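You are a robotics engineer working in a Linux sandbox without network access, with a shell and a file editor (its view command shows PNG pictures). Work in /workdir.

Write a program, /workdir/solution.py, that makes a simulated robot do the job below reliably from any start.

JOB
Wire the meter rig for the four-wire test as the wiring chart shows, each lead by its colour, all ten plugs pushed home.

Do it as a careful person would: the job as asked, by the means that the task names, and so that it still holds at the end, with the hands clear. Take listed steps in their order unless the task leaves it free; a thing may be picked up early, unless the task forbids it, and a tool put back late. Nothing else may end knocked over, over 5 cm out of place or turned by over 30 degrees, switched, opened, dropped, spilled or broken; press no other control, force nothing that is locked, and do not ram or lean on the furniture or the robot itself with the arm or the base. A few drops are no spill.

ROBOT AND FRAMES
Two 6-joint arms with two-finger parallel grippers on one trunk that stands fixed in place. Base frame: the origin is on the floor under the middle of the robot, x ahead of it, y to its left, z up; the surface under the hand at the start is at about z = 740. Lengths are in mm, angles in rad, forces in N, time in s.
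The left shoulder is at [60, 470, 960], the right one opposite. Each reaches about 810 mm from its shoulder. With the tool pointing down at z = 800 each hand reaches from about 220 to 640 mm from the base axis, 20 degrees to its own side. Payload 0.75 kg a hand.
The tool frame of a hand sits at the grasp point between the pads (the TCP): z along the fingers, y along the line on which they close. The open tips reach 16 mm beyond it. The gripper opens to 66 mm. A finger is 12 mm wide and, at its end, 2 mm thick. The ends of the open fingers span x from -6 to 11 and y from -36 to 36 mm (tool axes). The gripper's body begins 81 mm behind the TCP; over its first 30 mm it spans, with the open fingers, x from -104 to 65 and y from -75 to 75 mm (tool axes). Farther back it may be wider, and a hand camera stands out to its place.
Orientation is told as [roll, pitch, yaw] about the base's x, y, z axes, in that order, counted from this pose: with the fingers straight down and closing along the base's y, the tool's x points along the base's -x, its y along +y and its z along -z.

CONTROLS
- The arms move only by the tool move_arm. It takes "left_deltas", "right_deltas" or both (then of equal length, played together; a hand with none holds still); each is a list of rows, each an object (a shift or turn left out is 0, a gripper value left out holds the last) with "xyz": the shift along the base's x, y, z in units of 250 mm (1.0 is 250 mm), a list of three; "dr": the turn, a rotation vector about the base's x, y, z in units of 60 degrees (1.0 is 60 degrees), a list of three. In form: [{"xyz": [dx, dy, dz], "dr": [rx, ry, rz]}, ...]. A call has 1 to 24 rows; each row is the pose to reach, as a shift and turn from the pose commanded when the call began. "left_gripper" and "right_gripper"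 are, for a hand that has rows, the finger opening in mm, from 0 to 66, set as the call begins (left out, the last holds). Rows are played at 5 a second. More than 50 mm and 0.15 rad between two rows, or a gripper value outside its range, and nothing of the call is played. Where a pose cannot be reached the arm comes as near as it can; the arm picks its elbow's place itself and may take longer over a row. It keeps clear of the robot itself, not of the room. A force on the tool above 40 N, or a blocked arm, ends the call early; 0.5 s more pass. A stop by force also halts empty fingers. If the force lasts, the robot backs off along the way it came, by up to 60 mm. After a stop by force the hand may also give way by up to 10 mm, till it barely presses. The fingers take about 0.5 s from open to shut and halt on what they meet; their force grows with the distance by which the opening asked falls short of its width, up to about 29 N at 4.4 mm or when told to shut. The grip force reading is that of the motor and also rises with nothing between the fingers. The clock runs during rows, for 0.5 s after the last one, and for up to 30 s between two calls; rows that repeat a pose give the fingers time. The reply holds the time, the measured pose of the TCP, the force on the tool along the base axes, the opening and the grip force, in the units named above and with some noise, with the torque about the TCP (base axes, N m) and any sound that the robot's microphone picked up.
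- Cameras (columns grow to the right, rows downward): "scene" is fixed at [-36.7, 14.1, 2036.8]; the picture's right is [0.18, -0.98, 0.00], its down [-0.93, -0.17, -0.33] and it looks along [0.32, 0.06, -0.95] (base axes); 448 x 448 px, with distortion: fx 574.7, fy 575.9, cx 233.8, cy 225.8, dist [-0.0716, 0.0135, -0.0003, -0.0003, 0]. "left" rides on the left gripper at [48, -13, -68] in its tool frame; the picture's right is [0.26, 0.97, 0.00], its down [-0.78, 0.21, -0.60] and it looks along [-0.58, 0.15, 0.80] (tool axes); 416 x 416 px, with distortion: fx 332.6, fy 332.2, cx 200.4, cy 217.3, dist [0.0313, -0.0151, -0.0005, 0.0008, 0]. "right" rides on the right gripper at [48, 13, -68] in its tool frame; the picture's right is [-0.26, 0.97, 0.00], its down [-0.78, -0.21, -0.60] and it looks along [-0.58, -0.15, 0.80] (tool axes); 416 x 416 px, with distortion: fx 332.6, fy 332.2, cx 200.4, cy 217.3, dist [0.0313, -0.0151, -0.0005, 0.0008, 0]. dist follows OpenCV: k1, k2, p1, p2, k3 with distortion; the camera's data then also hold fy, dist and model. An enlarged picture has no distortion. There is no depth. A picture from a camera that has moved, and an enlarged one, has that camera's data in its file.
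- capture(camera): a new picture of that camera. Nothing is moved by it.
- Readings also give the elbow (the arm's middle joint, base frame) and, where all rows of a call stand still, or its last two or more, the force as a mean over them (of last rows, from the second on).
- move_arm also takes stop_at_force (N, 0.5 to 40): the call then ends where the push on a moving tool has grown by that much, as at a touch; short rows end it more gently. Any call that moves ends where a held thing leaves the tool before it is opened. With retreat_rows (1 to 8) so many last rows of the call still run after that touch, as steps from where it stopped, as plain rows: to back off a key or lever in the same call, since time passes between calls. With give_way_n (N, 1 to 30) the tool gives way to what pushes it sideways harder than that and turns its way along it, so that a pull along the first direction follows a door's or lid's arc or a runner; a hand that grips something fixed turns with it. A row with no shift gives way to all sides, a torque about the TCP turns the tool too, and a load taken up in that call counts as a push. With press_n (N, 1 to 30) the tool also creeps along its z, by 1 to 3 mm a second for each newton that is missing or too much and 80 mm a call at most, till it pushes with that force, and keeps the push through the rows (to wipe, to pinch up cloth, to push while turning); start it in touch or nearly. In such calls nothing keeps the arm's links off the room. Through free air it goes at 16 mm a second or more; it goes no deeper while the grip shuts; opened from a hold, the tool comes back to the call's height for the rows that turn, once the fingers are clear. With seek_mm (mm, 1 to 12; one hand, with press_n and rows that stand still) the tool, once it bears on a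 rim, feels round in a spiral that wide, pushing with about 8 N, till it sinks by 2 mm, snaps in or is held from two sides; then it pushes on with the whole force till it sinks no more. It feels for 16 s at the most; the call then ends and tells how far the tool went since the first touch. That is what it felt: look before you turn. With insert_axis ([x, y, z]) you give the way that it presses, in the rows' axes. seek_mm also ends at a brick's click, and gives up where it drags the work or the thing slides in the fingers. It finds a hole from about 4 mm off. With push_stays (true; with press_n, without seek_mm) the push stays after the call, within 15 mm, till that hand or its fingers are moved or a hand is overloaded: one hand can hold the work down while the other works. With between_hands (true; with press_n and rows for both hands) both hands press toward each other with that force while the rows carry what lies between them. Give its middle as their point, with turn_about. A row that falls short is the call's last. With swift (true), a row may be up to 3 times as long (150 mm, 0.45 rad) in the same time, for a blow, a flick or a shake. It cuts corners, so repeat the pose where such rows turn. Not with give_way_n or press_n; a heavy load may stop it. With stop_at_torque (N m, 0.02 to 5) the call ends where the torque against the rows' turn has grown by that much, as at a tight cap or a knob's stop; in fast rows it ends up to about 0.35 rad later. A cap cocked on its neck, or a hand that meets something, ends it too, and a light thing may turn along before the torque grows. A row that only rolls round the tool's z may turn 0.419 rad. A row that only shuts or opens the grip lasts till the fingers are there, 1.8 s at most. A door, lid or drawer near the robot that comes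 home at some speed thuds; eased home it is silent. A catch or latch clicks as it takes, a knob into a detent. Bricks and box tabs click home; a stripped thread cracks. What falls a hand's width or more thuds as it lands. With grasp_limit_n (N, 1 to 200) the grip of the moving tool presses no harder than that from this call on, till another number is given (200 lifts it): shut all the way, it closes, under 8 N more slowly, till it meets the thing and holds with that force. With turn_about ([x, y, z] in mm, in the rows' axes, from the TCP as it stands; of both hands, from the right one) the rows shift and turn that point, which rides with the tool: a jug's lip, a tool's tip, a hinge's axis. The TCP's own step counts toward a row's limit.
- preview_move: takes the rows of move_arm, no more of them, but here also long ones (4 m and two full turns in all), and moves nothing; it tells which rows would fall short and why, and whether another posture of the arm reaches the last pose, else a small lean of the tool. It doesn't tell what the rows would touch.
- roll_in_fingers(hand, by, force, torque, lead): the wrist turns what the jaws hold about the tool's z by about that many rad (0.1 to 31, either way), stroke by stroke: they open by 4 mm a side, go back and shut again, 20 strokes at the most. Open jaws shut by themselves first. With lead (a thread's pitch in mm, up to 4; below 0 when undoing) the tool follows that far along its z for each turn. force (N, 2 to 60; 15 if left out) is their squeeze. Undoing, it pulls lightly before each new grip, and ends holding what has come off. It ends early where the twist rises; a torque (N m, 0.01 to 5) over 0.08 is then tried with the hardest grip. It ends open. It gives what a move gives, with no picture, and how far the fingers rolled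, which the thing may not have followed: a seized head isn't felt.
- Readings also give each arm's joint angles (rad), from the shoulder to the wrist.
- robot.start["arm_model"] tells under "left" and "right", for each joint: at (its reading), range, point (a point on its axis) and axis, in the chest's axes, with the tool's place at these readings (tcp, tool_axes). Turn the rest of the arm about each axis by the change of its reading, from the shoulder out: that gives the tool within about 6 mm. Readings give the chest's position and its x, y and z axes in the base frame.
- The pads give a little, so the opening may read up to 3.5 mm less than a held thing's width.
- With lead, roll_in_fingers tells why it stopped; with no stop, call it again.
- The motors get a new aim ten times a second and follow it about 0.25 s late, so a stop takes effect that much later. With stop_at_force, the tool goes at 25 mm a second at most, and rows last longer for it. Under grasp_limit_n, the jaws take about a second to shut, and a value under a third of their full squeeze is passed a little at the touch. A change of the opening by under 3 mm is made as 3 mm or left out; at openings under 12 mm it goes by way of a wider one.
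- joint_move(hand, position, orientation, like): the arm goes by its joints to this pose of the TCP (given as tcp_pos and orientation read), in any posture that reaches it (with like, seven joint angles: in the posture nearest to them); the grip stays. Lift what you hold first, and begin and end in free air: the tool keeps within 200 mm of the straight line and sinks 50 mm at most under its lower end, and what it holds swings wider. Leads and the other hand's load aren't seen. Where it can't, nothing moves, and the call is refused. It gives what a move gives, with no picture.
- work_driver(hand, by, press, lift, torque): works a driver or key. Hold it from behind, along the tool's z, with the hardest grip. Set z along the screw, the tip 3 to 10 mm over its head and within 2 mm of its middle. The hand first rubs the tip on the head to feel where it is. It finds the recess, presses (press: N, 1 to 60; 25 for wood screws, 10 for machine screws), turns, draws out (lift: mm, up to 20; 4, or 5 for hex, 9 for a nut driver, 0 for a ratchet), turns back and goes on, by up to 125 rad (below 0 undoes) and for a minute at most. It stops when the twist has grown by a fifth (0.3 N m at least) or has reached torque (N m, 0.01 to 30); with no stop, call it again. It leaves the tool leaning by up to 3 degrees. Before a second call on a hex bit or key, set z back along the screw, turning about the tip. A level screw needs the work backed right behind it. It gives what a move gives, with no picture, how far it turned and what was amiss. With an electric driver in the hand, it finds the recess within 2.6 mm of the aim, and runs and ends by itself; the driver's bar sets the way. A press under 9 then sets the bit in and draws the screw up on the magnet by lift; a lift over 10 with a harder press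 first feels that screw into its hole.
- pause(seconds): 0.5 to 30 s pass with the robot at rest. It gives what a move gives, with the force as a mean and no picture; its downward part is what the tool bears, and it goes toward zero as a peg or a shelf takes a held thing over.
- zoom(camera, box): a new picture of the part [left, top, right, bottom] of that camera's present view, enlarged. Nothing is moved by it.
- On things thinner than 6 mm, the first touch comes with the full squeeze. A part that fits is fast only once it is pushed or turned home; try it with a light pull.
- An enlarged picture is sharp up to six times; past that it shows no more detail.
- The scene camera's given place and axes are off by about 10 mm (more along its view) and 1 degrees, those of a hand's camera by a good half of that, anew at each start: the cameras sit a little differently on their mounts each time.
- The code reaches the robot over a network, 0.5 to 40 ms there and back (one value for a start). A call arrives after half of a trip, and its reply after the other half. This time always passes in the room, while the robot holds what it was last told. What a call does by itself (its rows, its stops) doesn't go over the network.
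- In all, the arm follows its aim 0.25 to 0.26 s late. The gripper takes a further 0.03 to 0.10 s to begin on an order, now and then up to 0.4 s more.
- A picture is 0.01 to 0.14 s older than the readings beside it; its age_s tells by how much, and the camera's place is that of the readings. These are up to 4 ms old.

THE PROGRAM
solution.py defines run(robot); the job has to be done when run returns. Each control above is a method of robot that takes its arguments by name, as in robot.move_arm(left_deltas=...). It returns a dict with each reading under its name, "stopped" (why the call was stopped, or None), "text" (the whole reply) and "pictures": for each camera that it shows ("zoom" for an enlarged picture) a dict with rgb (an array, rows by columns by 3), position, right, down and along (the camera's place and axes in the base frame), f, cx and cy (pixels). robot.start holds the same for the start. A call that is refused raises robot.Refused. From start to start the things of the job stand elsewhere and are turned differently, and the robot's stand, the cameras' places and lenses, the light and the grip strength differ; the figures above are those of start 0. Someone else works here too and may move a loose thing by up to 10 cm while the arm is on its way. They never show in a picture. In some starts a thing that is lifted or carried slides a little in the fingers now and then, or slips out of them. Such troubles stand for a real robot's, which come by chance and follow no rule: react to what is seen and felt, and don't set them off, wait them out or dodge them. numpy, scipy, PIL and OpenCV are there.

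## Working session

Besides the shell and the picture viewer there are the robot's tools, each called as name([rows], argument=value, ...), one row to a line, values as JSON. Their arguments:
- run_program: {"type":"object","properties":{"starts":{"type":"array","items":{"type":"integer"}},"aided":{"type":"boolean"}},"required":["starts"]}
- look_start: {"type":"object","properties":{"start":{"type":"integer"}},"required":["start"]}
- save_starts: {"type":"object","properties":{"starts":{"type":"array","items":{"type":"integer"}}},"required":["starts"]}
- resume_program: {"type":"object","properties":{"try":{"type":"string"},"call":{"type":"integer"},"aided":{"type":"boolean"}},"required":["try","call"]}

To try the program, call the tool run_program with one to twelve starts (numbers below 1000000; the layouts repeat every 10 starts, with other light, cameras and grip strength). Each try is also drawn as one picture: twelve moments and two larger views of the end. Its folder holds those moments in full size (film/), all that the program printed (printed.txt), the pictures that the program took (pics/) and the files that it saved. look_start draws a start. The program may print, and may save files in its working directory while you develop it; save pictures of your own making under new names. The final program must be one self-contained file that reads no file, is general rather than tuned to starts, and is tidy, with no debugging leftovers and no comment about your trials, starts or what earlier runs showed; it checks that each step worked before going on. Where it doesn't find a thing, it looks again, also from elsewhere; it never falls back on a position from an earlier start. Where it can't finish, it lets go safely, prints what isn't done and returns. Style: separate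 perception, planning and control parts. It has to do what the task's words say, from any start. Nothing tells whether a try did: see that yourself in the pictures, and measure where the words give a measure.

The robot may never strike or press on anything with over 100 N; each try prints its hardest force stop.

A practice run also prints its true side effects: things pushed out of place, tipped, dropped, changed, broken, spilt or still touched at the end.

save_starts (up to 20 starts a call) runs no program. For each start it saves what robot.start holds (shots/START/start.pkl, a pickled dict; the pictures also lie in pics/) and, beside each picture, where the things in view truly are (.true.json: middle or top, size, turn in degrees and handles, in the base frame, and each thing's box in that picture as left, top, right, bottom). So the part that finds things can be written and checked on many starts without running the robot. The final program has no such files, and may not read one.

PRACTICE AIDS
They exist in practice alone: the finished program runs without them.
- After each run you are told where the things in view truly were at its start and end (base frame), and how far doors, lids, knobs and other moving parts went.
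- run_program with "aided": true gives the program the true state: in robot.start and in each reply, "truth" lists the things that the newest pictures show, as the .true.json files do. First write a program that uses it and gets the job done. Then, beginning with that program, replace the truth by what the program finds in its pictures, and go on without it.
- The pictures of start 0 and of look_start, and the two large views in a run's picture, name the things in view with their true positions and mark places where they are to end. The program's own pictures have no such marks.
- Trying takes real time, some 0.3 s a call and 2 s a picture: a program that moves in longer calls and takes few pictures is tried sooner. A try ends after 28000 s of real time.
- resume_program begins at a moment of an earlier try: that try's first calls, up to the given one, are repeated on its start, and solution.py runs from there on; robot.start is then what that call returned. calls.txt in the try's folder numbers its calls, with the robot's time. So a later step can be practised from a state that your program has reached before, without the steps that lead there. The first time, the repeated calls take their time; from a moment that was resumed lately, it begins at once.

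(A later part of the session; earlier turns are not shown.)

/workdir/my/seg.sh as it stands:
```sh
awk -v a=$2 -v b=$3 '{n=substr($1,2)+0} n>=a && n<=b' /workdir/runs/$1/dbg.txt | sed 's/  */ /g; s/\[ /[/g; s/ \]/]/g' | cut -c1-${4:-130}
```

View /workdir/my/a.png

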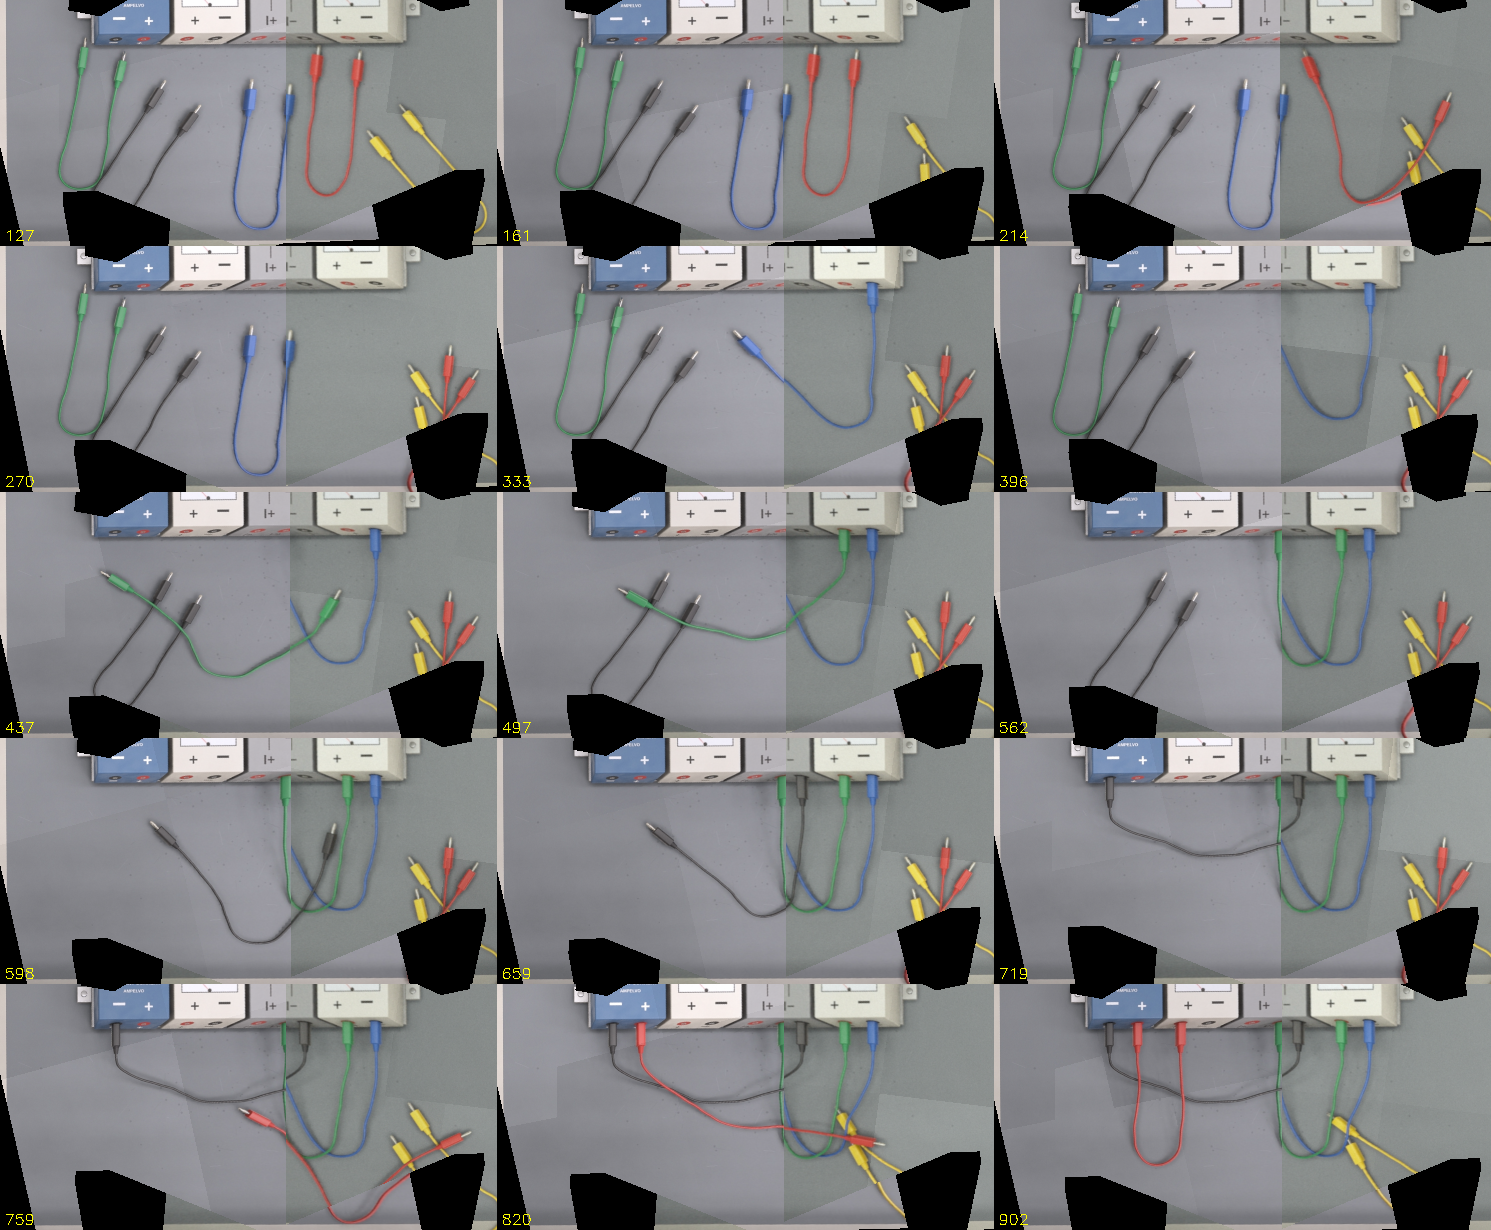

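View /workdir/my/show.png

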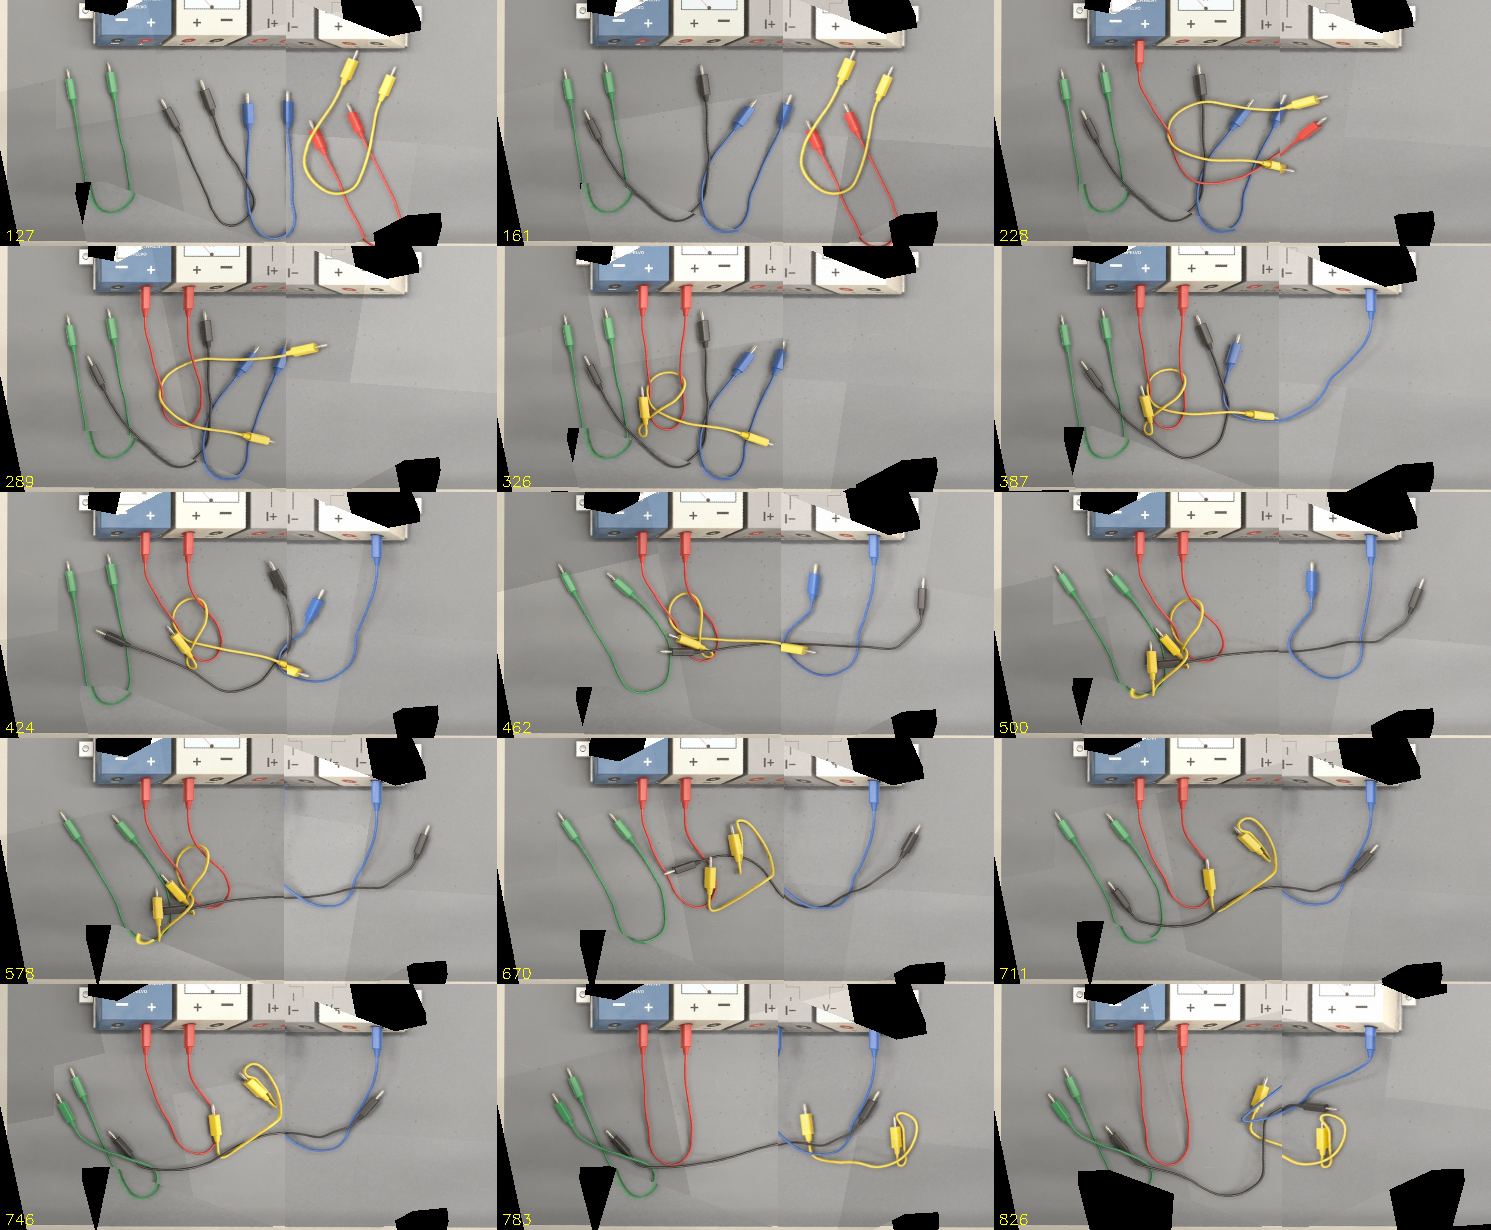

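```bash
cd /workdir; for s in 11 12 18; do echo $s; grep -B60 "did not go into" runs/030_start$s/dbg.txt | grep "held\|grasp\|TROUBLE\|  rim" | sed 's/array//; s/  */ /g; s/\[ /[/g' | cut -c1-100; done; sh my/seg.sh 030_start18 1085 1125 120
```

```text
11
[549] rim
[558] held (142, 0.76, ([-0.22, -0.12, 0.97, -6.84, 0.28, -1.09])) 11.0
[576] rim
[580] held (138, 0.73, ([-0.08, -0.06, 1.03, -6.16, -3.21, -1.1 ])) 11.0
[599] rim
[604] held (140, 0.74, ([0.06, -0.24, 1.42, -6.32, -4.27, -1.44])) 10.9
[621] rim
[624] held (141, 0.79, ([-0.45, -0.09, 1.89, -0.14, -9.44, -0.44])) 10.9
[636] TROUBLE the green plug did not go into its socket
[915] grasp [15. 0.] -19.0 False [350.57 222.54 748.3 -0.22 0.27 79.23] OVERLAID
[927] held (137, 0.84, ([0.1 , 0.11, -0.11, 58.1 , -0.12, -0.01])) 13.0
[939] held (137, 0.83, ([0.24, 0.14, -0.06, 58.64, -0.38, 0.47])) 13.1
[985] grasp [15. 0.] -16.0 True [307.75 32.98 747.63 0.92 -0.55 117.91] 
[993] held (123, 0.69, ([0.16, 0.29, 1.25, -29.02, -0.26, 0.56])) 13.0
[1008] TROUBLE the black plug did not go into its socket
[1025] grasp [15. 0.] -22.0 True [310.84 -191.98 749.09 3.08 -1.81 119.17] OVERLAID
[1035] held (140, 0.68, ([0.1 , -0.49, -1.14, 26.41, 2.61, -1.98])) 12.9
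[1047] TROUBLE the black plug did not go into its socket
12
[293] grasp [30. 0.] -19.0 False [425.51 -52.04 749.11 5.88 7.53 -75.77] 
[301] held (119, 0.81, ([-1.19, 0.3 , -1.92, -0.12, 2.77, 0.68])) 10.9
[330] grasp [15. 0.] -19.0 False [419.9 -0.89 749.29 0.06 0.34 -21.03] 
[340] held (149, 0.92, ([0.35, 0.06, -0.02, 3.14, -0.76, 0.18])) 10.9
[350] held (131, 0.81, ([-0.03, 0.03, 0.06, 3.08, 0.02, 0.02])) 10.9
[391] grasp [15. 0.] -19.0 False [428.34 66.98 748.95 0.12 0.83 -16.43] 
[400] held (162, 0.97, ([0.56, 0.21, 0.23, -20.82, -1.81, -0.11])) 12.5
[412] TROUBLE the blue plug did not go into its socket
[582] grasp [15. 0.] -13.0 False [356.64 180.3 748.71 -2.17 6.01 39.58] 
[591] held (114, 0.65, ([-0.1 , -0.13, -0.92, -1. , 2.86, 0.01])) 10.9
[600] held (108, 0.62, ([-0.72, 0.12, -0.5 , 5.86, 7.1 , 1.27])) 10.9
[619] rim
[623] held (135, 0.72, ([-0.08, -0.06, 1.72, 4.69, -9.46, 0.87])) 10.9
[642] rim
[647] held (154, 0.8, ([0.43, 0.03, 1.65, 0.24, -10.97, -0.34])) 10.9
[658] TROUBLE the yellow plug did not go into its socket
[988] TROUBLE the pictures do not agree on how the black plug lies
[1004] grasp [15. 0.] -25.0 True [326.54 -19.49 749.54 -1.14 -0.13 -166.8 ] OVERLAID
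[1015] held (131, 0.64, ([1.61, -1.04, 9.54, 0.95, -19.34, -0.67])) 12.2
[1044] grasp [22. 0.] -16.0 False [411.55 -60.99 751.61 -5.17 -3.58 -110.6 ] 
[1052] held (129, 0.82, ([-0.71, 0.03, 1.91, -1.35, -1.58, -0.16])) 10.9
[1084] grasp [15. 12.] -16.0 False [363.17 217.53 751.63 -8.54 5.75 111.92] 
[1094] held (165, 0.98, ([-0.79, 0.04, -2.11, -2.15, 3.86, -0.03])) 10.9
[1109] held (137, 0.8, ([0.38, 0.19, -0.21, -1.41, -1.03, 0.16])) 10.9
[1129] rim
[1132] held (141, 0.8, ([-0.14, 0.48, 1.47, 0. , -4.72, 0.57])) 10.9
[1144] TROUBLE the blue plug did not go into its socket
[1510] grasp [15. 0.] -25.0 False [306.3 -165.75 752.47 2.06 -3.04 68.19] OVERLAID
[1518] held (113, 0.81, ([-0.25, -0.19, -2.19, 0.11, -2.34, -0.33])) 10.9
[1546] grasp [15. 0.] -25.0 False [325.53 48.65 750.06 -0.18 0.66 29.57] 
[1556] held (114, 0.8, ([0.2 , 0.23, -1.73, 4.49, -0.79, 0.33])) 10.9
[1580] grasp [15. 0.] -25.0 False [374.85 -67.74 749.18 -0.7 0.88 77.04] 
[1588] held (118, 0.83, ([0.3 , -0.47, -2.33, -2.06, 1.47, -0.66])) 11.2
[1616] grasp [22. 0.] -25.0 False [382.8 55.83 749.71 -0.58 2.5 25.93] 
[1625] held (110, 0.85, ([-0.11, -1.11, -0.09, -27.47, 17.81, -2.01])) 12.9
[1649] grasp [15. -12.] -25.0 False [368.66 -6.44 748.82 -0.15 0.35 47.16] 
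[1659] held None 10.9
[1662] TROUBLE the left arm was stopped: stopped in row 2 (left hand): the force on the tool passed 
[1680] grasp [15. 0.] -16.0 False [397.88 4.46 747.54 -0.42 1.97 23.85] OVERLAID
[1691] held (125, 0.7, ([-1.05, -0.16, 2.05, -26.57, -1.09, -0.58])) 12.9
[1694] TROUBLE the left arm was stopped: stopped in row 2 (left hand): the force on the tool passed 
[1730] grasp [3. 24.] -16.0 False [476.38 -198.7 748.38 2.06 3.65 -58.99] 
[1742] held (160, 0.83, ([0.64, -0.47, -0.63, -11.81, -4.01, -0.22])) 10.9
[1756] TROUBLE the black plug did not go into its socket
18
[618] grasp [15. 0.] -19.0 False [354.45 -62.28 747.68 0.19 0.25 -73.41] 
[626] held (133, 0.85, ([-0.33, -0.21, -0.61, 0.96, -0.39, -0.36])) 10.9
[638] held (137, 0.87, ([-0.01, -0.24, -0. , 0.39, -0.31, -0.5 ])) 10.9
[683] grasp [15. 0.] -25.0 True [311.62 -61.32 747.02 0.11 0.06 -122.78] 
[692] held (157, 0.8, ([-1.58, 0.25, -1.22, 21.47, 1.5 , -0.44])) 12.1
[705] TROUBLE the blue plug did not go into its socket
[785] grasp [15. 0.] -19.0 False [458.19 371.36 746.85 -0.06 0.15 41.73] 
[793] held (139, 0.74, ([-1.25, 0.12, -0.11, -1.11, 5.47, 1.06])) 11.7
[827] grasp [15. 0.] -16.0 False [375. -58.09 747.21 -0.02 -0.06 -41.79] 
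[835] TROUBLE the fingers shut to 13.7 mm instead of on the green plug
[852] grasp [15. 0.] -22.0 False [374. -58.34 746.83 0.48 1.24 -42.77] 
[860] held (128, 0.85, ([-0.11, -0.4 , 1.16, 54.53, -1.39, 0.14])) 13.3
[869] held (126, 0.84, ([-0.13, -0.37, 0.22, -35.91, -0.06, -0.59])) 13.3
[912] grasp [15. -12.] -19.0 True [269.68 104.23 748.13 -0.06 0.04 119.84] 
[921] held (149, 0.78, ([-0.6 , 0. , -1.01, -8.03, 0.43, 0.73])) 11.7
[934] TROUBLE the green plug did not go into its socket
[1154] rim
[1158] held (143, 0.71, ([0.1 , 0.35, 1.4 , 8.55, -3.14, 1.64])) 10.9
[1174] rim
[1177] held (142, 0.73, ([-0.52, 0.25, 1.29, 5.58, -4.34, 1.4 ])) 10.9
[1193] rim
[1196] held (133, 0.76, ([0.22, 0.21, 0.35, 3.33, -2.39, 0.92])) 10.9
[1215] rim
[1228] TROUBLE the yellow plug did not go into its socket
[1086] held (128, 0.81, array([-0.17, -0.12, 1.07, -1.3 , -0.74, -0.79])) 10.9
[1095] held (116, 0.73, array([-0.55, 0.72, -2.23, -0.87, 6.18, 1.45])) 10.9
[1099] enter -18.4 N 0.0 [-0.77 -0.08] [-8.3 9.6 2.8] T484,121,773 p-10 w0
[1100] enter -16.4 N 0.0 [0.45 -0.05] [-9. 7.5 1.9] T486,122,773 p-10 w0
[1101] enter -15.4 N 0.4 [-0.59 -0.11] [-9.8 9.5 2.5] T487,121,773 p-10 w0
[1102] enter -15.4 N 1.4 [-0.69 -0.37] [-10.9 10.6 2.6] T487,121,772 p-10 w0
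[1103] enter -15.4 N 2.3 [-0.72 -0.38] [-6.7 4.5 2.8] T487,121,772 p-10 w0
[1104] enter -15.3 N 3.2 [-0.66 -0.58] [-6.7 4.4 1.9] T487,121,772 p-10 w-1
[1105] enter -15.0 N 4.0 [-0.58 -1.05] [-11.3 7.6 3.2] T487,122,772 p-10 w-1
[1106] enter -15.2 N 5.0 [0.24 -1.39] [-11.7 7.5 1.2] T487,122,772 p-9 w-1
[1107] enter -15.0 N 5.9 [0.51 -1.71] [-11.9 7.2 1.1] T487,123,771 p-9 w-1
[1108] enter -14.7 N 6.7 [0.58 -2.12] [-12.7 6.6 1.4] T487,123,771 p-9 w-2
[1109] enter -14.5 N 7.5 [0.77 -2.3] [-12.6 6.8 1.1] T488,123,771 p-9 w-2
[1110] enter -14.4 N 8.4 [0.8 -2.42] [-16.3 9.3 2.6] T488,123,771 p-9 w-2
[1111] enter -14.1 N 9.2 [1.07 -2.49] [-18.1 10.2 1.7] T488,123,771 p-9 w-2
[1111] rim
[1114] held (121, 0.68, array([-0.71, 0.2 , 2.8 , 6.41, -1.59, 1.21])) 10.9
[1118] enter -18.2 N 0.0 [-0.39 0.27] [-10.4 10. 3.6] T485,122,771 p-9 w0
[1119] enter -17.1 N 0.4 [-0.19 0.44] [-10.2 10. 2.2] T486,122,772 p-9 w0
[1120] enter -15.3 N 0.5 [0.41 0.14] [-10.4 9.9 3.2] T488,123,771 p-9 w0
[1121] enter -14.6 N 1.1 [0.42 -0.63] [-10.7 9.5 2.8] T488,123,771 p-9 w0
[1122] enter -13.3 N 1.4 [0.73 -1.3] [-10.5 8.9 2.1] T490,123,770 p-9 w0
[1123] enter -13.2 N 2.3 [0.7 -1.31] [-13.3 11.5 1.9] T490,123,770 p-8 w0
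[1124] enter -13.1 N 3.2 [0.71 -1.35] [-13.9 10.6 1.8] T490,123,770 p-8 w0
[1125] enter -12.9 N 4.0 [0.73 -1.36] [-15.9 11.3 2.1] T490,123,770 p-8 w0
```

```bash
cd /workdir && ls && wc -l src/* && cat build.sh
```

```text
build.sh
exp
my
pics
runs
shots
solution.py
src
src_bak25
start0
    40 src/00_head.py
   131 src/10_geometry.py
   165 src/20_edges.py
   146 src/22_models.py
    93 src/24_rig.py
   141 src/30_calibration.py
   246 src/40_mat.py
    28 src/42_cords.py
    38 src/43_chart.py
   288 src/45_plan.py
   179 src/50_hand.py
   183 src/60_bench.py
   396 src/70_work.py
  2074 total
#!/bin/bash
# usage: build.sh [extra files appended after src]
cd /workdir
python3 - "$@" <<'P'
import glob,sys
parts=[open(f).read().strip('\n') for f in sorted(glob.glob('src/*.py'))+sys.argv[1:]]
open('solution.py','w').write('\n\n\n'.join(parts)+'\n')
P
python3 -c "import ast;ast.parse(open('/workdir/solution.py').read())" && wc -l solution.py
```

```bash
cd /workdir && cat src/70_work.py
```

```text
# ======================================================================
# Control: pushing a plug into a socket
# ======================================================================


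class Insertion:
    """One hand's try at putting the plug that it holds into a socket.

    The arm is soft and gives under the push, and a plug that is askew by two degrees jams.
    """

    BORE_DEPTH, DETENT, SAG = 6.5, 3.5, 0.4
    RIM_PUSH, USUAL_PUSH, HARDEST_PUSH, SWAY, BOB = 9.0, 16.0, 22.0, 4.0, 1.2
    HIGHEST_READING, LONGEST_LEAD = 35.0, 72.0

    def __init__(self, hand, held, seat, axes):
        self.hand, self.held, self.seat, self.axes = hand, held, shifted(seat, -self.SAG * Z), axes
        self.tip, self.pin, self.axis = apply(held, PLUG_TIP), apply(held, 0.5 * PLUG_TIP), axes[:, 0]
        self.pinch = apply(held, apply(inverse(held), FINGERTIP) * X)
        slanted = axes.T @ (self.axis + 0.45 * unit((seat[:3, 3] - hand.model.kinematics.points[0]) * (X + Y)))
        self.slant = slanted[1] / slanted[0]

    def place(self, point):
        """Where a point of the tool frame is from the mouth of the socket, along the rig's axes."""
        return self.axes.T @ (apply(self.hand.pose, point) - self.seat[:3, 3])

    def give(self, point):
        return self.axes.T @ self.hand.compliance(point, self.hand.pose)[:3] @ self.axes

    def leaning(self, depth):
        """The tool pose with the pin's tip at that depth, leaned so that the push will set it straight."""
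        push = self.USUAL_PUSH * self.axes @ (1.0, self.slant, 0.0)
        twist = self.hand.compliance(self.tip, self.seat @ inverse(self.held))[3:] @ push
        at_tip = pose_of(turn(twist) @ self.seat[:3, :3], self.seat[:3, 3] + depth * self.axis)
        return along(at_tip, -PIN_LENGTH) @ inverse(self.held)

    def line_up(self):
        self.hand.move(self.leaning(-20.0))
        for out in (13.0, 7.0, 2.0):
            self.hand.slide(-self.axes @ (self.place(self.tip) + out * X), self.tip)

    def enter(self):
        """Feel the tip into the socket; returns the force reading of free travel, or None if it meets the rim."""
        hand, give, first = self.hand, self.give(self.tip)[:, 0], self.place(self.tip)[0]
        command, trim, free = np.zeros(3), np.zeros(3), [hand.force]
        for _ in range(20):
            place = self.place(self.tip)
            force = max(0.0, command[0] - place[0] + first) / give[0]
            debug(f'   enter {place[0] - PIN_LENGTH:.1f} N {force:.1f}', place[1:], hand.force, debug_truth(hand))
            if place[0] > self.BORE_DEPTH:
                return np.mean(free[-3:], axis=0)
            if place[0] < 1.5:
                free.append(hand.force)
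            trim[1:] -= 0.6 * place[1:] * (force < 2.0)
            advance = max(2.0, 0.8 * give[0] * (force > 1.0))
            wanted = np.r_[command[0] + advance, give[1:] * (force + 0.5 * advance / give[0])] + trim
            if force > self.RIM_PUSH or hand.press(self.axes @ (wanted - command)):
                break
            command = wanted
        debug('  rim')
        return None

    def drive(self, free, level, most_stalls=13):
        """Push harder and harder with the plug level, then sway and bob till it runs true; returns whether it snapped in."""
        hand, give, stalls = self.hand, self.give(self.pin), 0
        hand.has_heard("snap")
        for _ in range(40):
            force = self.axes.T @ (free - hand.force)
            high = self.place(self.pinch)[2] - level + self.BOB * np.sin(0.5 * stalls)
            debug(f'   push {self.place(self.tip)[0] - PIN_LENGTH:.1f} N {force[0]:.1f}', np.r_[force[1:], self.place(self.pinch)[2], high], hand.force, round(hand.lead), hand.heard, debug_truth(hand))
            if "snap" in hand.heard or stalls > most_stalls or abs(high) > 4.0:
                break
            room = min(self.HARDEST_PUSH - force[0], self.HIGHEST_READING - np.linalg.norm(hand.force),
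                       (self.LONGEST_LEAD - hand.lead) / 3.0)
            stalls += bool(stalls or room < 2.0)
            more, aside = min(0.7 * room, 1.5), self.slant * force[0] + self.SWAY * np.sin(stalls) - force[1]
            shift = self.axes @ give @ (more, self.slant * more + np.clip(0.7 * aside, -3.5, 3.5), 0.0)
            sink = np.clip(1.8 * high, -1.5 * (force[0] > 13.0), 2.5)
            if hand.press(shift - sink * Z):
                break
        debug('  pushed', f'N {force[0]:.1f}', hand.force, np.linalg.norm(hand.force).round(1), hand.heard, 'bend', hand.angles[2].round(2), 'sways', stalls, hand.reply['stopped'] and 'STOP')
        hand.unload(self.pin)
        return hand.has_heard("snap")

    def regrip(self):
        """Let the plug right itself in the socket and take it anew; returns the free force reading and the pinch's height."""
        hand, depth = self.hand, min(self.place(self.tip)[0], PIN_LENGTH - self.DETENT)
        hand.grip(PICK_GAP)
        hand.relax()
        hand.move(self.leaning(depth - 8.0))
        for back in (5.0, 2.0, 0.0):
            hand.slide(self.axes @ ((depth - back) * X - self.place(self.tip)), self.tip)
        free = hand.force
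        hand.grip(0.0, rows=4)
        return free, self.place(self.pinch)[2]

    def push_home(self, free=None):
        """Push the plug on from part way in; returns whether it snapped in."""
        if free is not None and self.drive(free, np.clip(1.3 - 1.06 * self.hand.angles[2], -0.8, 0.2)):
            return True
        for lower in (0.0, 0.7):
            free, level = self.regrip()
            if self.hand.holds_plug and self.drive(free, level - lower):
                return True
        return False

    def pull_out(self):
        """Draw the plug straight back, clear of the socket; returns whether it came."""
        hand = self.hand
        hand.unload(self.tip)
        while self.place(self.tip)[0] > 4.0:
            if (np.linalg.norm(hand.force) > self.HIGHEST_READING - 6.0 or hand.lead > self.LONGEST_LEAD - 10.0
                    or hand.press(self.axes @ (self.give(self.tip) @ (-1.5, -1.5 * self.slant, 0.0) - X))):
                hand.unload(self.tip)
                return False
        hand.relax()
        hand.slide(-self.axes @ (self.place(self.tip) + 28.0 * X), self.tip, pace=6.0)
        return True


# ======================================================================
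# Control: the job
# ======================================================================


class Wirer:
    """Takes the plugs to their sockets, one checked step at a time."""

    LIFT, LANE = 58.0, 85.0
    ORBITS = (0.5, 0.0, -0.45, 0.15)
    AIMS = ((0.0, 0.0), (0.0, -0.6), (1.5, 0.0), (-1.5, 0.0), (0.0, 1.4), (0.0, -1.8))
    CORD_DRAG, PLUG_DRAG = 14.0, 40.0
    MOST_STEPS, MOST_TUGS, MOST_PUSHES = 70, 10, 3

    def __init__(self, bench, wiring):
        self.bench, self.wiring, self.calibration = bench, wiring, bench.calibration
        self.planner = Planner(bench.calibration, wiring, bench.seated)
        self.pushes, self.missed = Counter(), 0

    def grasp(self, hand, plug, view=None):
        found = self.planner.grasp(hand.side, plug, view)
        if not found:
            raise Trouble(f"the {hand.side} hand cannot take the {plug.colour} plug")
        return found[0]

    def approach(self, hand, plug):
        """Hover over a loose plug until two pictures agree on how it lies; returns it and the last view."""
        pictures, grasp = [], self.grasp(hand, plug)
        for orbit in self.ORBITS:
            hand.travel(self.planner.hover(hand.side, plug, grasp, orbit), gap=WIDE_GAP)
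            seen, view = self.bench.look_again(hand, plug)
            if not seen:
                continue
            pictures.append(view.picture)
            exact = fit_lying_plug(pictures[-2:], seen) if len(pictures) > 1 else None
            if exact:
                return exact, view
            found = self.planner.grasp(hand.side, seen)
            plug, grasp = (seen, found[0]) if found else (plug, grasp)
        raise Trouble(f"the pictures do not agree on how the {plug.colour} plug lies")

    def lower(self, hand, tool, gap):
        """Lower the open fingers to a tool pose; returns whether they got there."""
        place = apply(tool, FINGERTIP)
        hand.move(shifted(tool, 60.0 * Z), shifted(tool, 40.0 * Z), gap=gap, hold=1)
        hand.move(shifted(tool, 22.0 * Z))
        for up in (12.0, 4.0, 0.0):
            hand.slide(place + up * Z - apply(hand.pose, FINGERTIP), FINGERTIP)
            debug_if(apply(hand.pose, FINGERTIP)[2] > place[2] + up + 3.0, '  high', up, apply(hand.pose, FINGERTIP)[2] - place[2] - up, hand.force)
            if apply(hand.pose, FINGERTIP)[2] > place[2] + up + 5.5:
                return False
        way = hand.bring(FINGERTIP, place, 1.3, tries=2)
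        debug('  down', way, hand.force)
        return np.linalg.norm(way) <= 3.5

    def close_on(self, hand, colour, tool):
        """Take hold of a plug."""
        if not self.lower(hand, tool, PICK_GAP):
            raise Trouble(f"the fingers do not get down to the {colour} plug")
        hand.grip(0.0, rows=4)
        debug('  gap', hand.gap)
        if not hand.holds_plug:
            raise Trouble(f"the fingers shut to {hand.gap:.1f} mm instead of on the {colour} plug")

    def lift(self, hand, plug, overlaid):
        """Raise a plug that has just been gripped, first drawing it from under any cord and any plug that is home."""
        rig, back = self.calibration.rig, np.zeros(3)
        under = max(apply(inverse(rig) @ plug.pose, PLUG_BOX)[:, 0]) + PLUG_LENGTH
        if under > 0 and any(self.planner.lies_before(plug, socket, 85.0, 35.0) for socket in self.bench.seated):
            back = -under * rig[:3, 0]
        if overlaid:
            back = max(back, self.planner.way_back(hand.side, hand.pose, plug), key=np.linalg.norm)
        if back.any():
            hand.slide(4.0 * Z)
            hand.slide(back, pace=7.0)
        hand.slide((self.LIFT - 4.0 * back.any()) * Z, hold=1)

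    def carry(self, hand, held, goal):
        """Take the plug to a pose by way of the lane before the rig, high enough to clear all plugs."""
        rig, route = self.calibration.rig, []
        for pose in (hand.pose @ held, goal):
            ahead, _, up = apply(inverse(rig), pose[:3, 3])
            way = min(0.0, -self.LANE - ahead), 0.0, RIG_FOOT + BODY_HALF + self.LIFT - up
            route.append(shifted(pose, rig[:3, :3] @ way))
        above = shifted(goal, (route[1][2, 3] - goal[2, 3]) * Z)
        hand.move(*(pose @ inverse(held) for pose in (*route, above, goal)), pace=18.0, hold=1, most_drag=self.PLUG_DRAG)

    def withdraw(self, hand, distance=55.0):
        """Open the fingers a little and draw them back along themselves."""
        hand.grip(PICK_GAP)
        hand.relax()
        hand.slide(-15.0 * hand.pose[:3, 2], pace=8.0)
        hand.move(shifted(hand.pose, (distance - 15.0) * Z), hold=1)

    def lay_down(self, hand, held, place):
        self.carry(hand, held, shifted(place, 22.0 * Z))
        middle = apply(held, PLUG_MIDDLE)
        for up in (10.0, 2.0):
            hand.slide(apply(place, PLUG_MIDDLE) + up * Z - apply(hand.pose, middle), middle)
        self.withdraw(hand, Planner.HOVER)

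    def leave_in(self, hand, socket, snapped):
        """Let go of a plug in a socket; one that has not just snapped in is looked at."""
        colour = self.wiring[socket]
        if snapped:
            self.bench.seated[socket] = 0.0
            self.bench.snapped.add(socket)
            self.planner.forgive(colour)
        self.withdraw(hand)
        if not snapped:
            self.bench.see_socket(hand, socket, colour)

    def finish(self, insertion, socket, free=None):
        """Push home a plug that is part way in, or else draw it out; returns whether the hand has left it in."""
        snapped = insertion.push_home(free)
        if not snapped and insertion.hand.holds_plug and insertion.pull_out():
            self.bench.seated.pop(socket, None)
            return False
        self.leave_in(insertion.hand, socket, snapped)
        return True

    def plug_in(self, hand, socket, held):
        """Carry the held plug to its socket and push it home; returns None then, else how it is held."""
        axes = self.calibration.rig[:3, :3]
        for aim in (None, *self.AIMS):
            seen, ridden = self.bench.see_held(hand, self.wiring[socket], held)
            debug_if(ridden, '  RIDDEN')
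            seat = None if seen is None or ridden else self.planner.seat(hand.side, socket, seen)
            held = held if seen is None else seen
            if seat is None:
                break
            if aim is None:
                self.carry(hand, held, along(seat, -46.0))
                continue
            insertion = Insertion(hand, held, shifted(seat, axes[:, 1:] @ aim), axes)
            insertion.line_up()
            free = insertion.enter()
            if free is not None:
                return None if self.finish(insertion, socket, free) else held
            insertion.pull_out()
        return held

    def take_step(self, hand, step):
        """Pick a loose plug up, and plug it in or lay it down elsewhere."""
        colour = step.plug.colour
        plug, view = self.approach(hand, step.plug)
        grasp = self.grasp(hand, plug, view)
        debug('  grasp', np.degrees(grasp[:2]), float(grasp[2]), grasp[3], pose_step(plug.pose) * DEG, 'OVERLAID' * bool(view.shows_cord_over(plug)))
        self.close_on(hand, colour, plug.pose @ tool_on_plug(grasp))
        held = squared(inverse(hand.pose) @ plug.pose)
        self.planner.note_moved(colour)
        self.lift(hand, plug, view.shows_cord_over(plug))
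        if step.socket is None:
            seen, _ = self.bench.see_held(hand, colour, held)
            held = held if seen is None else seen
        else:
            held = self.plug_in(hand, step.socket, held)
            if held is None:
                return
        place = self.planner.resting_place(step, held, hand.pose, self.bench.loose, self.bench.views)
        if place is None:
            raise Trouble(f"there is no place to lay the {colour} plug down")
        debug('  lay', pose_step(place) * DEG)
        self.lay_down(hand, held, place)
        if step.socket is not None:
            raise Trouble(f"the {colour} plug did not go into its socket")

    def push_again(self, hand, push):
        """Take hold of a plug that stands out of its socket and push it home, or else put it in anew."""
        socket, colour = push.socket, self.wiring[push.socket]
        self.pushes[socket] += 1
        held = inverse(tool_on_plug(PLAIN_GRASP))
        seat = self.planner.seat(hand.side, socket, held)
        if seat is None:
            raise Trouble(f"the {hand.side} hand cannot reach the {colour} plug in its socket")
        insertion = Insertion(hand, held, seat, self.calibration.rig[:3, :3])
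        tool = insertion.leaning(PIN_LENGTH - self.bench.seated[socket])
        hand.travel(shifted(tool, Planner.HOVER * Z))
        self.close_on(hand, colour, tool)
        if socket in self.bench.snapped:
            self.leave_in(hand, socket, insertion.drive(*insertion.regrip(), most_stalls=3))
        elif not self.finish(insertion, socket) and self.plug_in(hand, socket, held) is not None:
            raise Trouble(f"the {colour} plug did not go home")

    def tug(self, hand, tug):
        """Draw a plug into the open by its cord, as far as it comes with ease."""
        self.planner.forgive(tug.colour)
        hand.travel(shifted(tug.pinch, Planner.HOVER * Z))
        self.lower(hand, tug.pinch, CORD_GAP)
        hand.grip(0.0, rows=4)
        debug('  gap', hand.gap)
        raised = shifted(hand.pose, (-20.0, 0.0, 50.0))
        hand.move(raised, shifted(tug.goal, 50.0 * Z), shifted(tug.goal, 15.0 * Z), pace=6.0, most_drag=self.CORD_DRAG)
        self.withdraw(hand, Planner.HOVER)

    def let_go(self, hand):
        """Leave in its socket or put down on the mat whatever is still held, and raise the hand."""
        hand.relax()
        ahead, aside, up = apply(inverse(self.calibration.rig) @ hand.pose, FINGERTIP)
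        if hand.holds_plug:
            socket = np.argmin(np.abs(np.subtract(SOCKET_Y, aside)))
            if ahead > -BODY_LENGTH and np.hypot(aside - SOCKET_Y[socket], up) < BODY_HALF:
                return self.leave_in(hand, socket, snapped=False)
            if up > RIG_FOOT + 14.0:
                with suppress(Trouble):
                    hand.slide(min(0.0, -self.LANE - ahead) * self.calibration.rig[:3, 0])
                    hand.slide((RIG_FOOT + 10.0 - up) * Z)
        self.withdraw(hand, Planner.HOVER)

    def empty_sockets(self):
        return [socket for socket in range(len(self.wiring)) if socket not in self.bench.seated]

    def to_push_again(self):
        return [socket for socket in self.bench.seated
                if not self.bench.is_home(socket) and self.pushes[socket] < self.MOST_PUSHES]

    def choose(self):
        """The method to go on with, the lead it deals with and its plan; None if there is none."""
        bench, planner = self.bench, self.planner
        for socket in self.to_push_again():
            return self.push_again, self.wiring[socket], Push(socket, planner.servers(socket)[0])
        empty = self.empty_sockets()
        colours = {self.wiring[socket] for socket in empty}
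        if not empty:
            return None
        for look in (bench.survey, bench.search):
            debug_tag(look.__name__)
            look(colours)
            debug('loose', *(f'{p.colour[:3]}({middle_of(p)[0]:.0f},{middle_of(p)[1]:.0f},{np.degrees(heading_of(p.pose)):.0f};{p.score:.2f})' for p in bench.loose))
            seen = Counter(plug.colour for plug in bench.loose if plug.score >= SURE_SCORE)
            missed = (Counter(self.wiring[socket] for socket in empty) - seen).total()
            if look == bench.survey and missed > self.missed:
                continue
            self.missed, step = missed, planner.next_step(bench.loose)
            if step and planner.failures(step.plug.colour) < 4:
                return self.take_step, step.plug.colour, step
        bench.inspect(empty, self.wiring)
        if self.empty_sockets() != empty:
            return self.choose()
        traces = trace_cords([view.picture for view in bench.views], self.calibration)
        for colour in sorted(colours, key=lambda colour: -planner.failures(colour)):
            tug = len(planner.pinched) < self.MOST_TUGS and planner.tug(colour, bench.loose, traces)
            if tug:
                return self.tug, colour, tug
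        return step and (self.take_step, step.plug.colour, step)

    def go_on(self):
        """Take the next step; returns whether there was one."""
        popped = any([hand.has_heard("pop") for hand in self.bench.hands.values()])
        if popped or not (self.empty_sockets() or self.to_push_again()):
            debug_tag('inspect')
            self.bench.inspect(list(self.bench.seated), self.wiring)
        choice = self.choose()
        if not choice:
            return False
        method, colour, plan = choice
        debug('STEP', method.__name__, colour, *((middle_of(plan.plug)[:2].round(), plan[1:]) if isinstance(plan, Step) else plan if isinstance(plan, Push) else (plan.side, pose_step(plan.pinch)[:2].round(), pose_step(plan.goal)[:2].round())))
        debug_tag('step')
        hand = self.bench.hands[plan.side]
        try:
            method(hand, plan)
        except Trouble as trouble:
            debug('TROUBLE', trouble)
            self.planner.setbacks[colour, plan.side] += 1
            self.let_go(hand)
        self.bench.park(hand)
        return True

    def wire(self):
        for _ in range(self.MOST_STEPS):
            try:
                if not self.go_on():
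                    return
            except Trouble as trouble:
                debug('TROUBLE2', trouble)
                self.bench.clear_hands()
```

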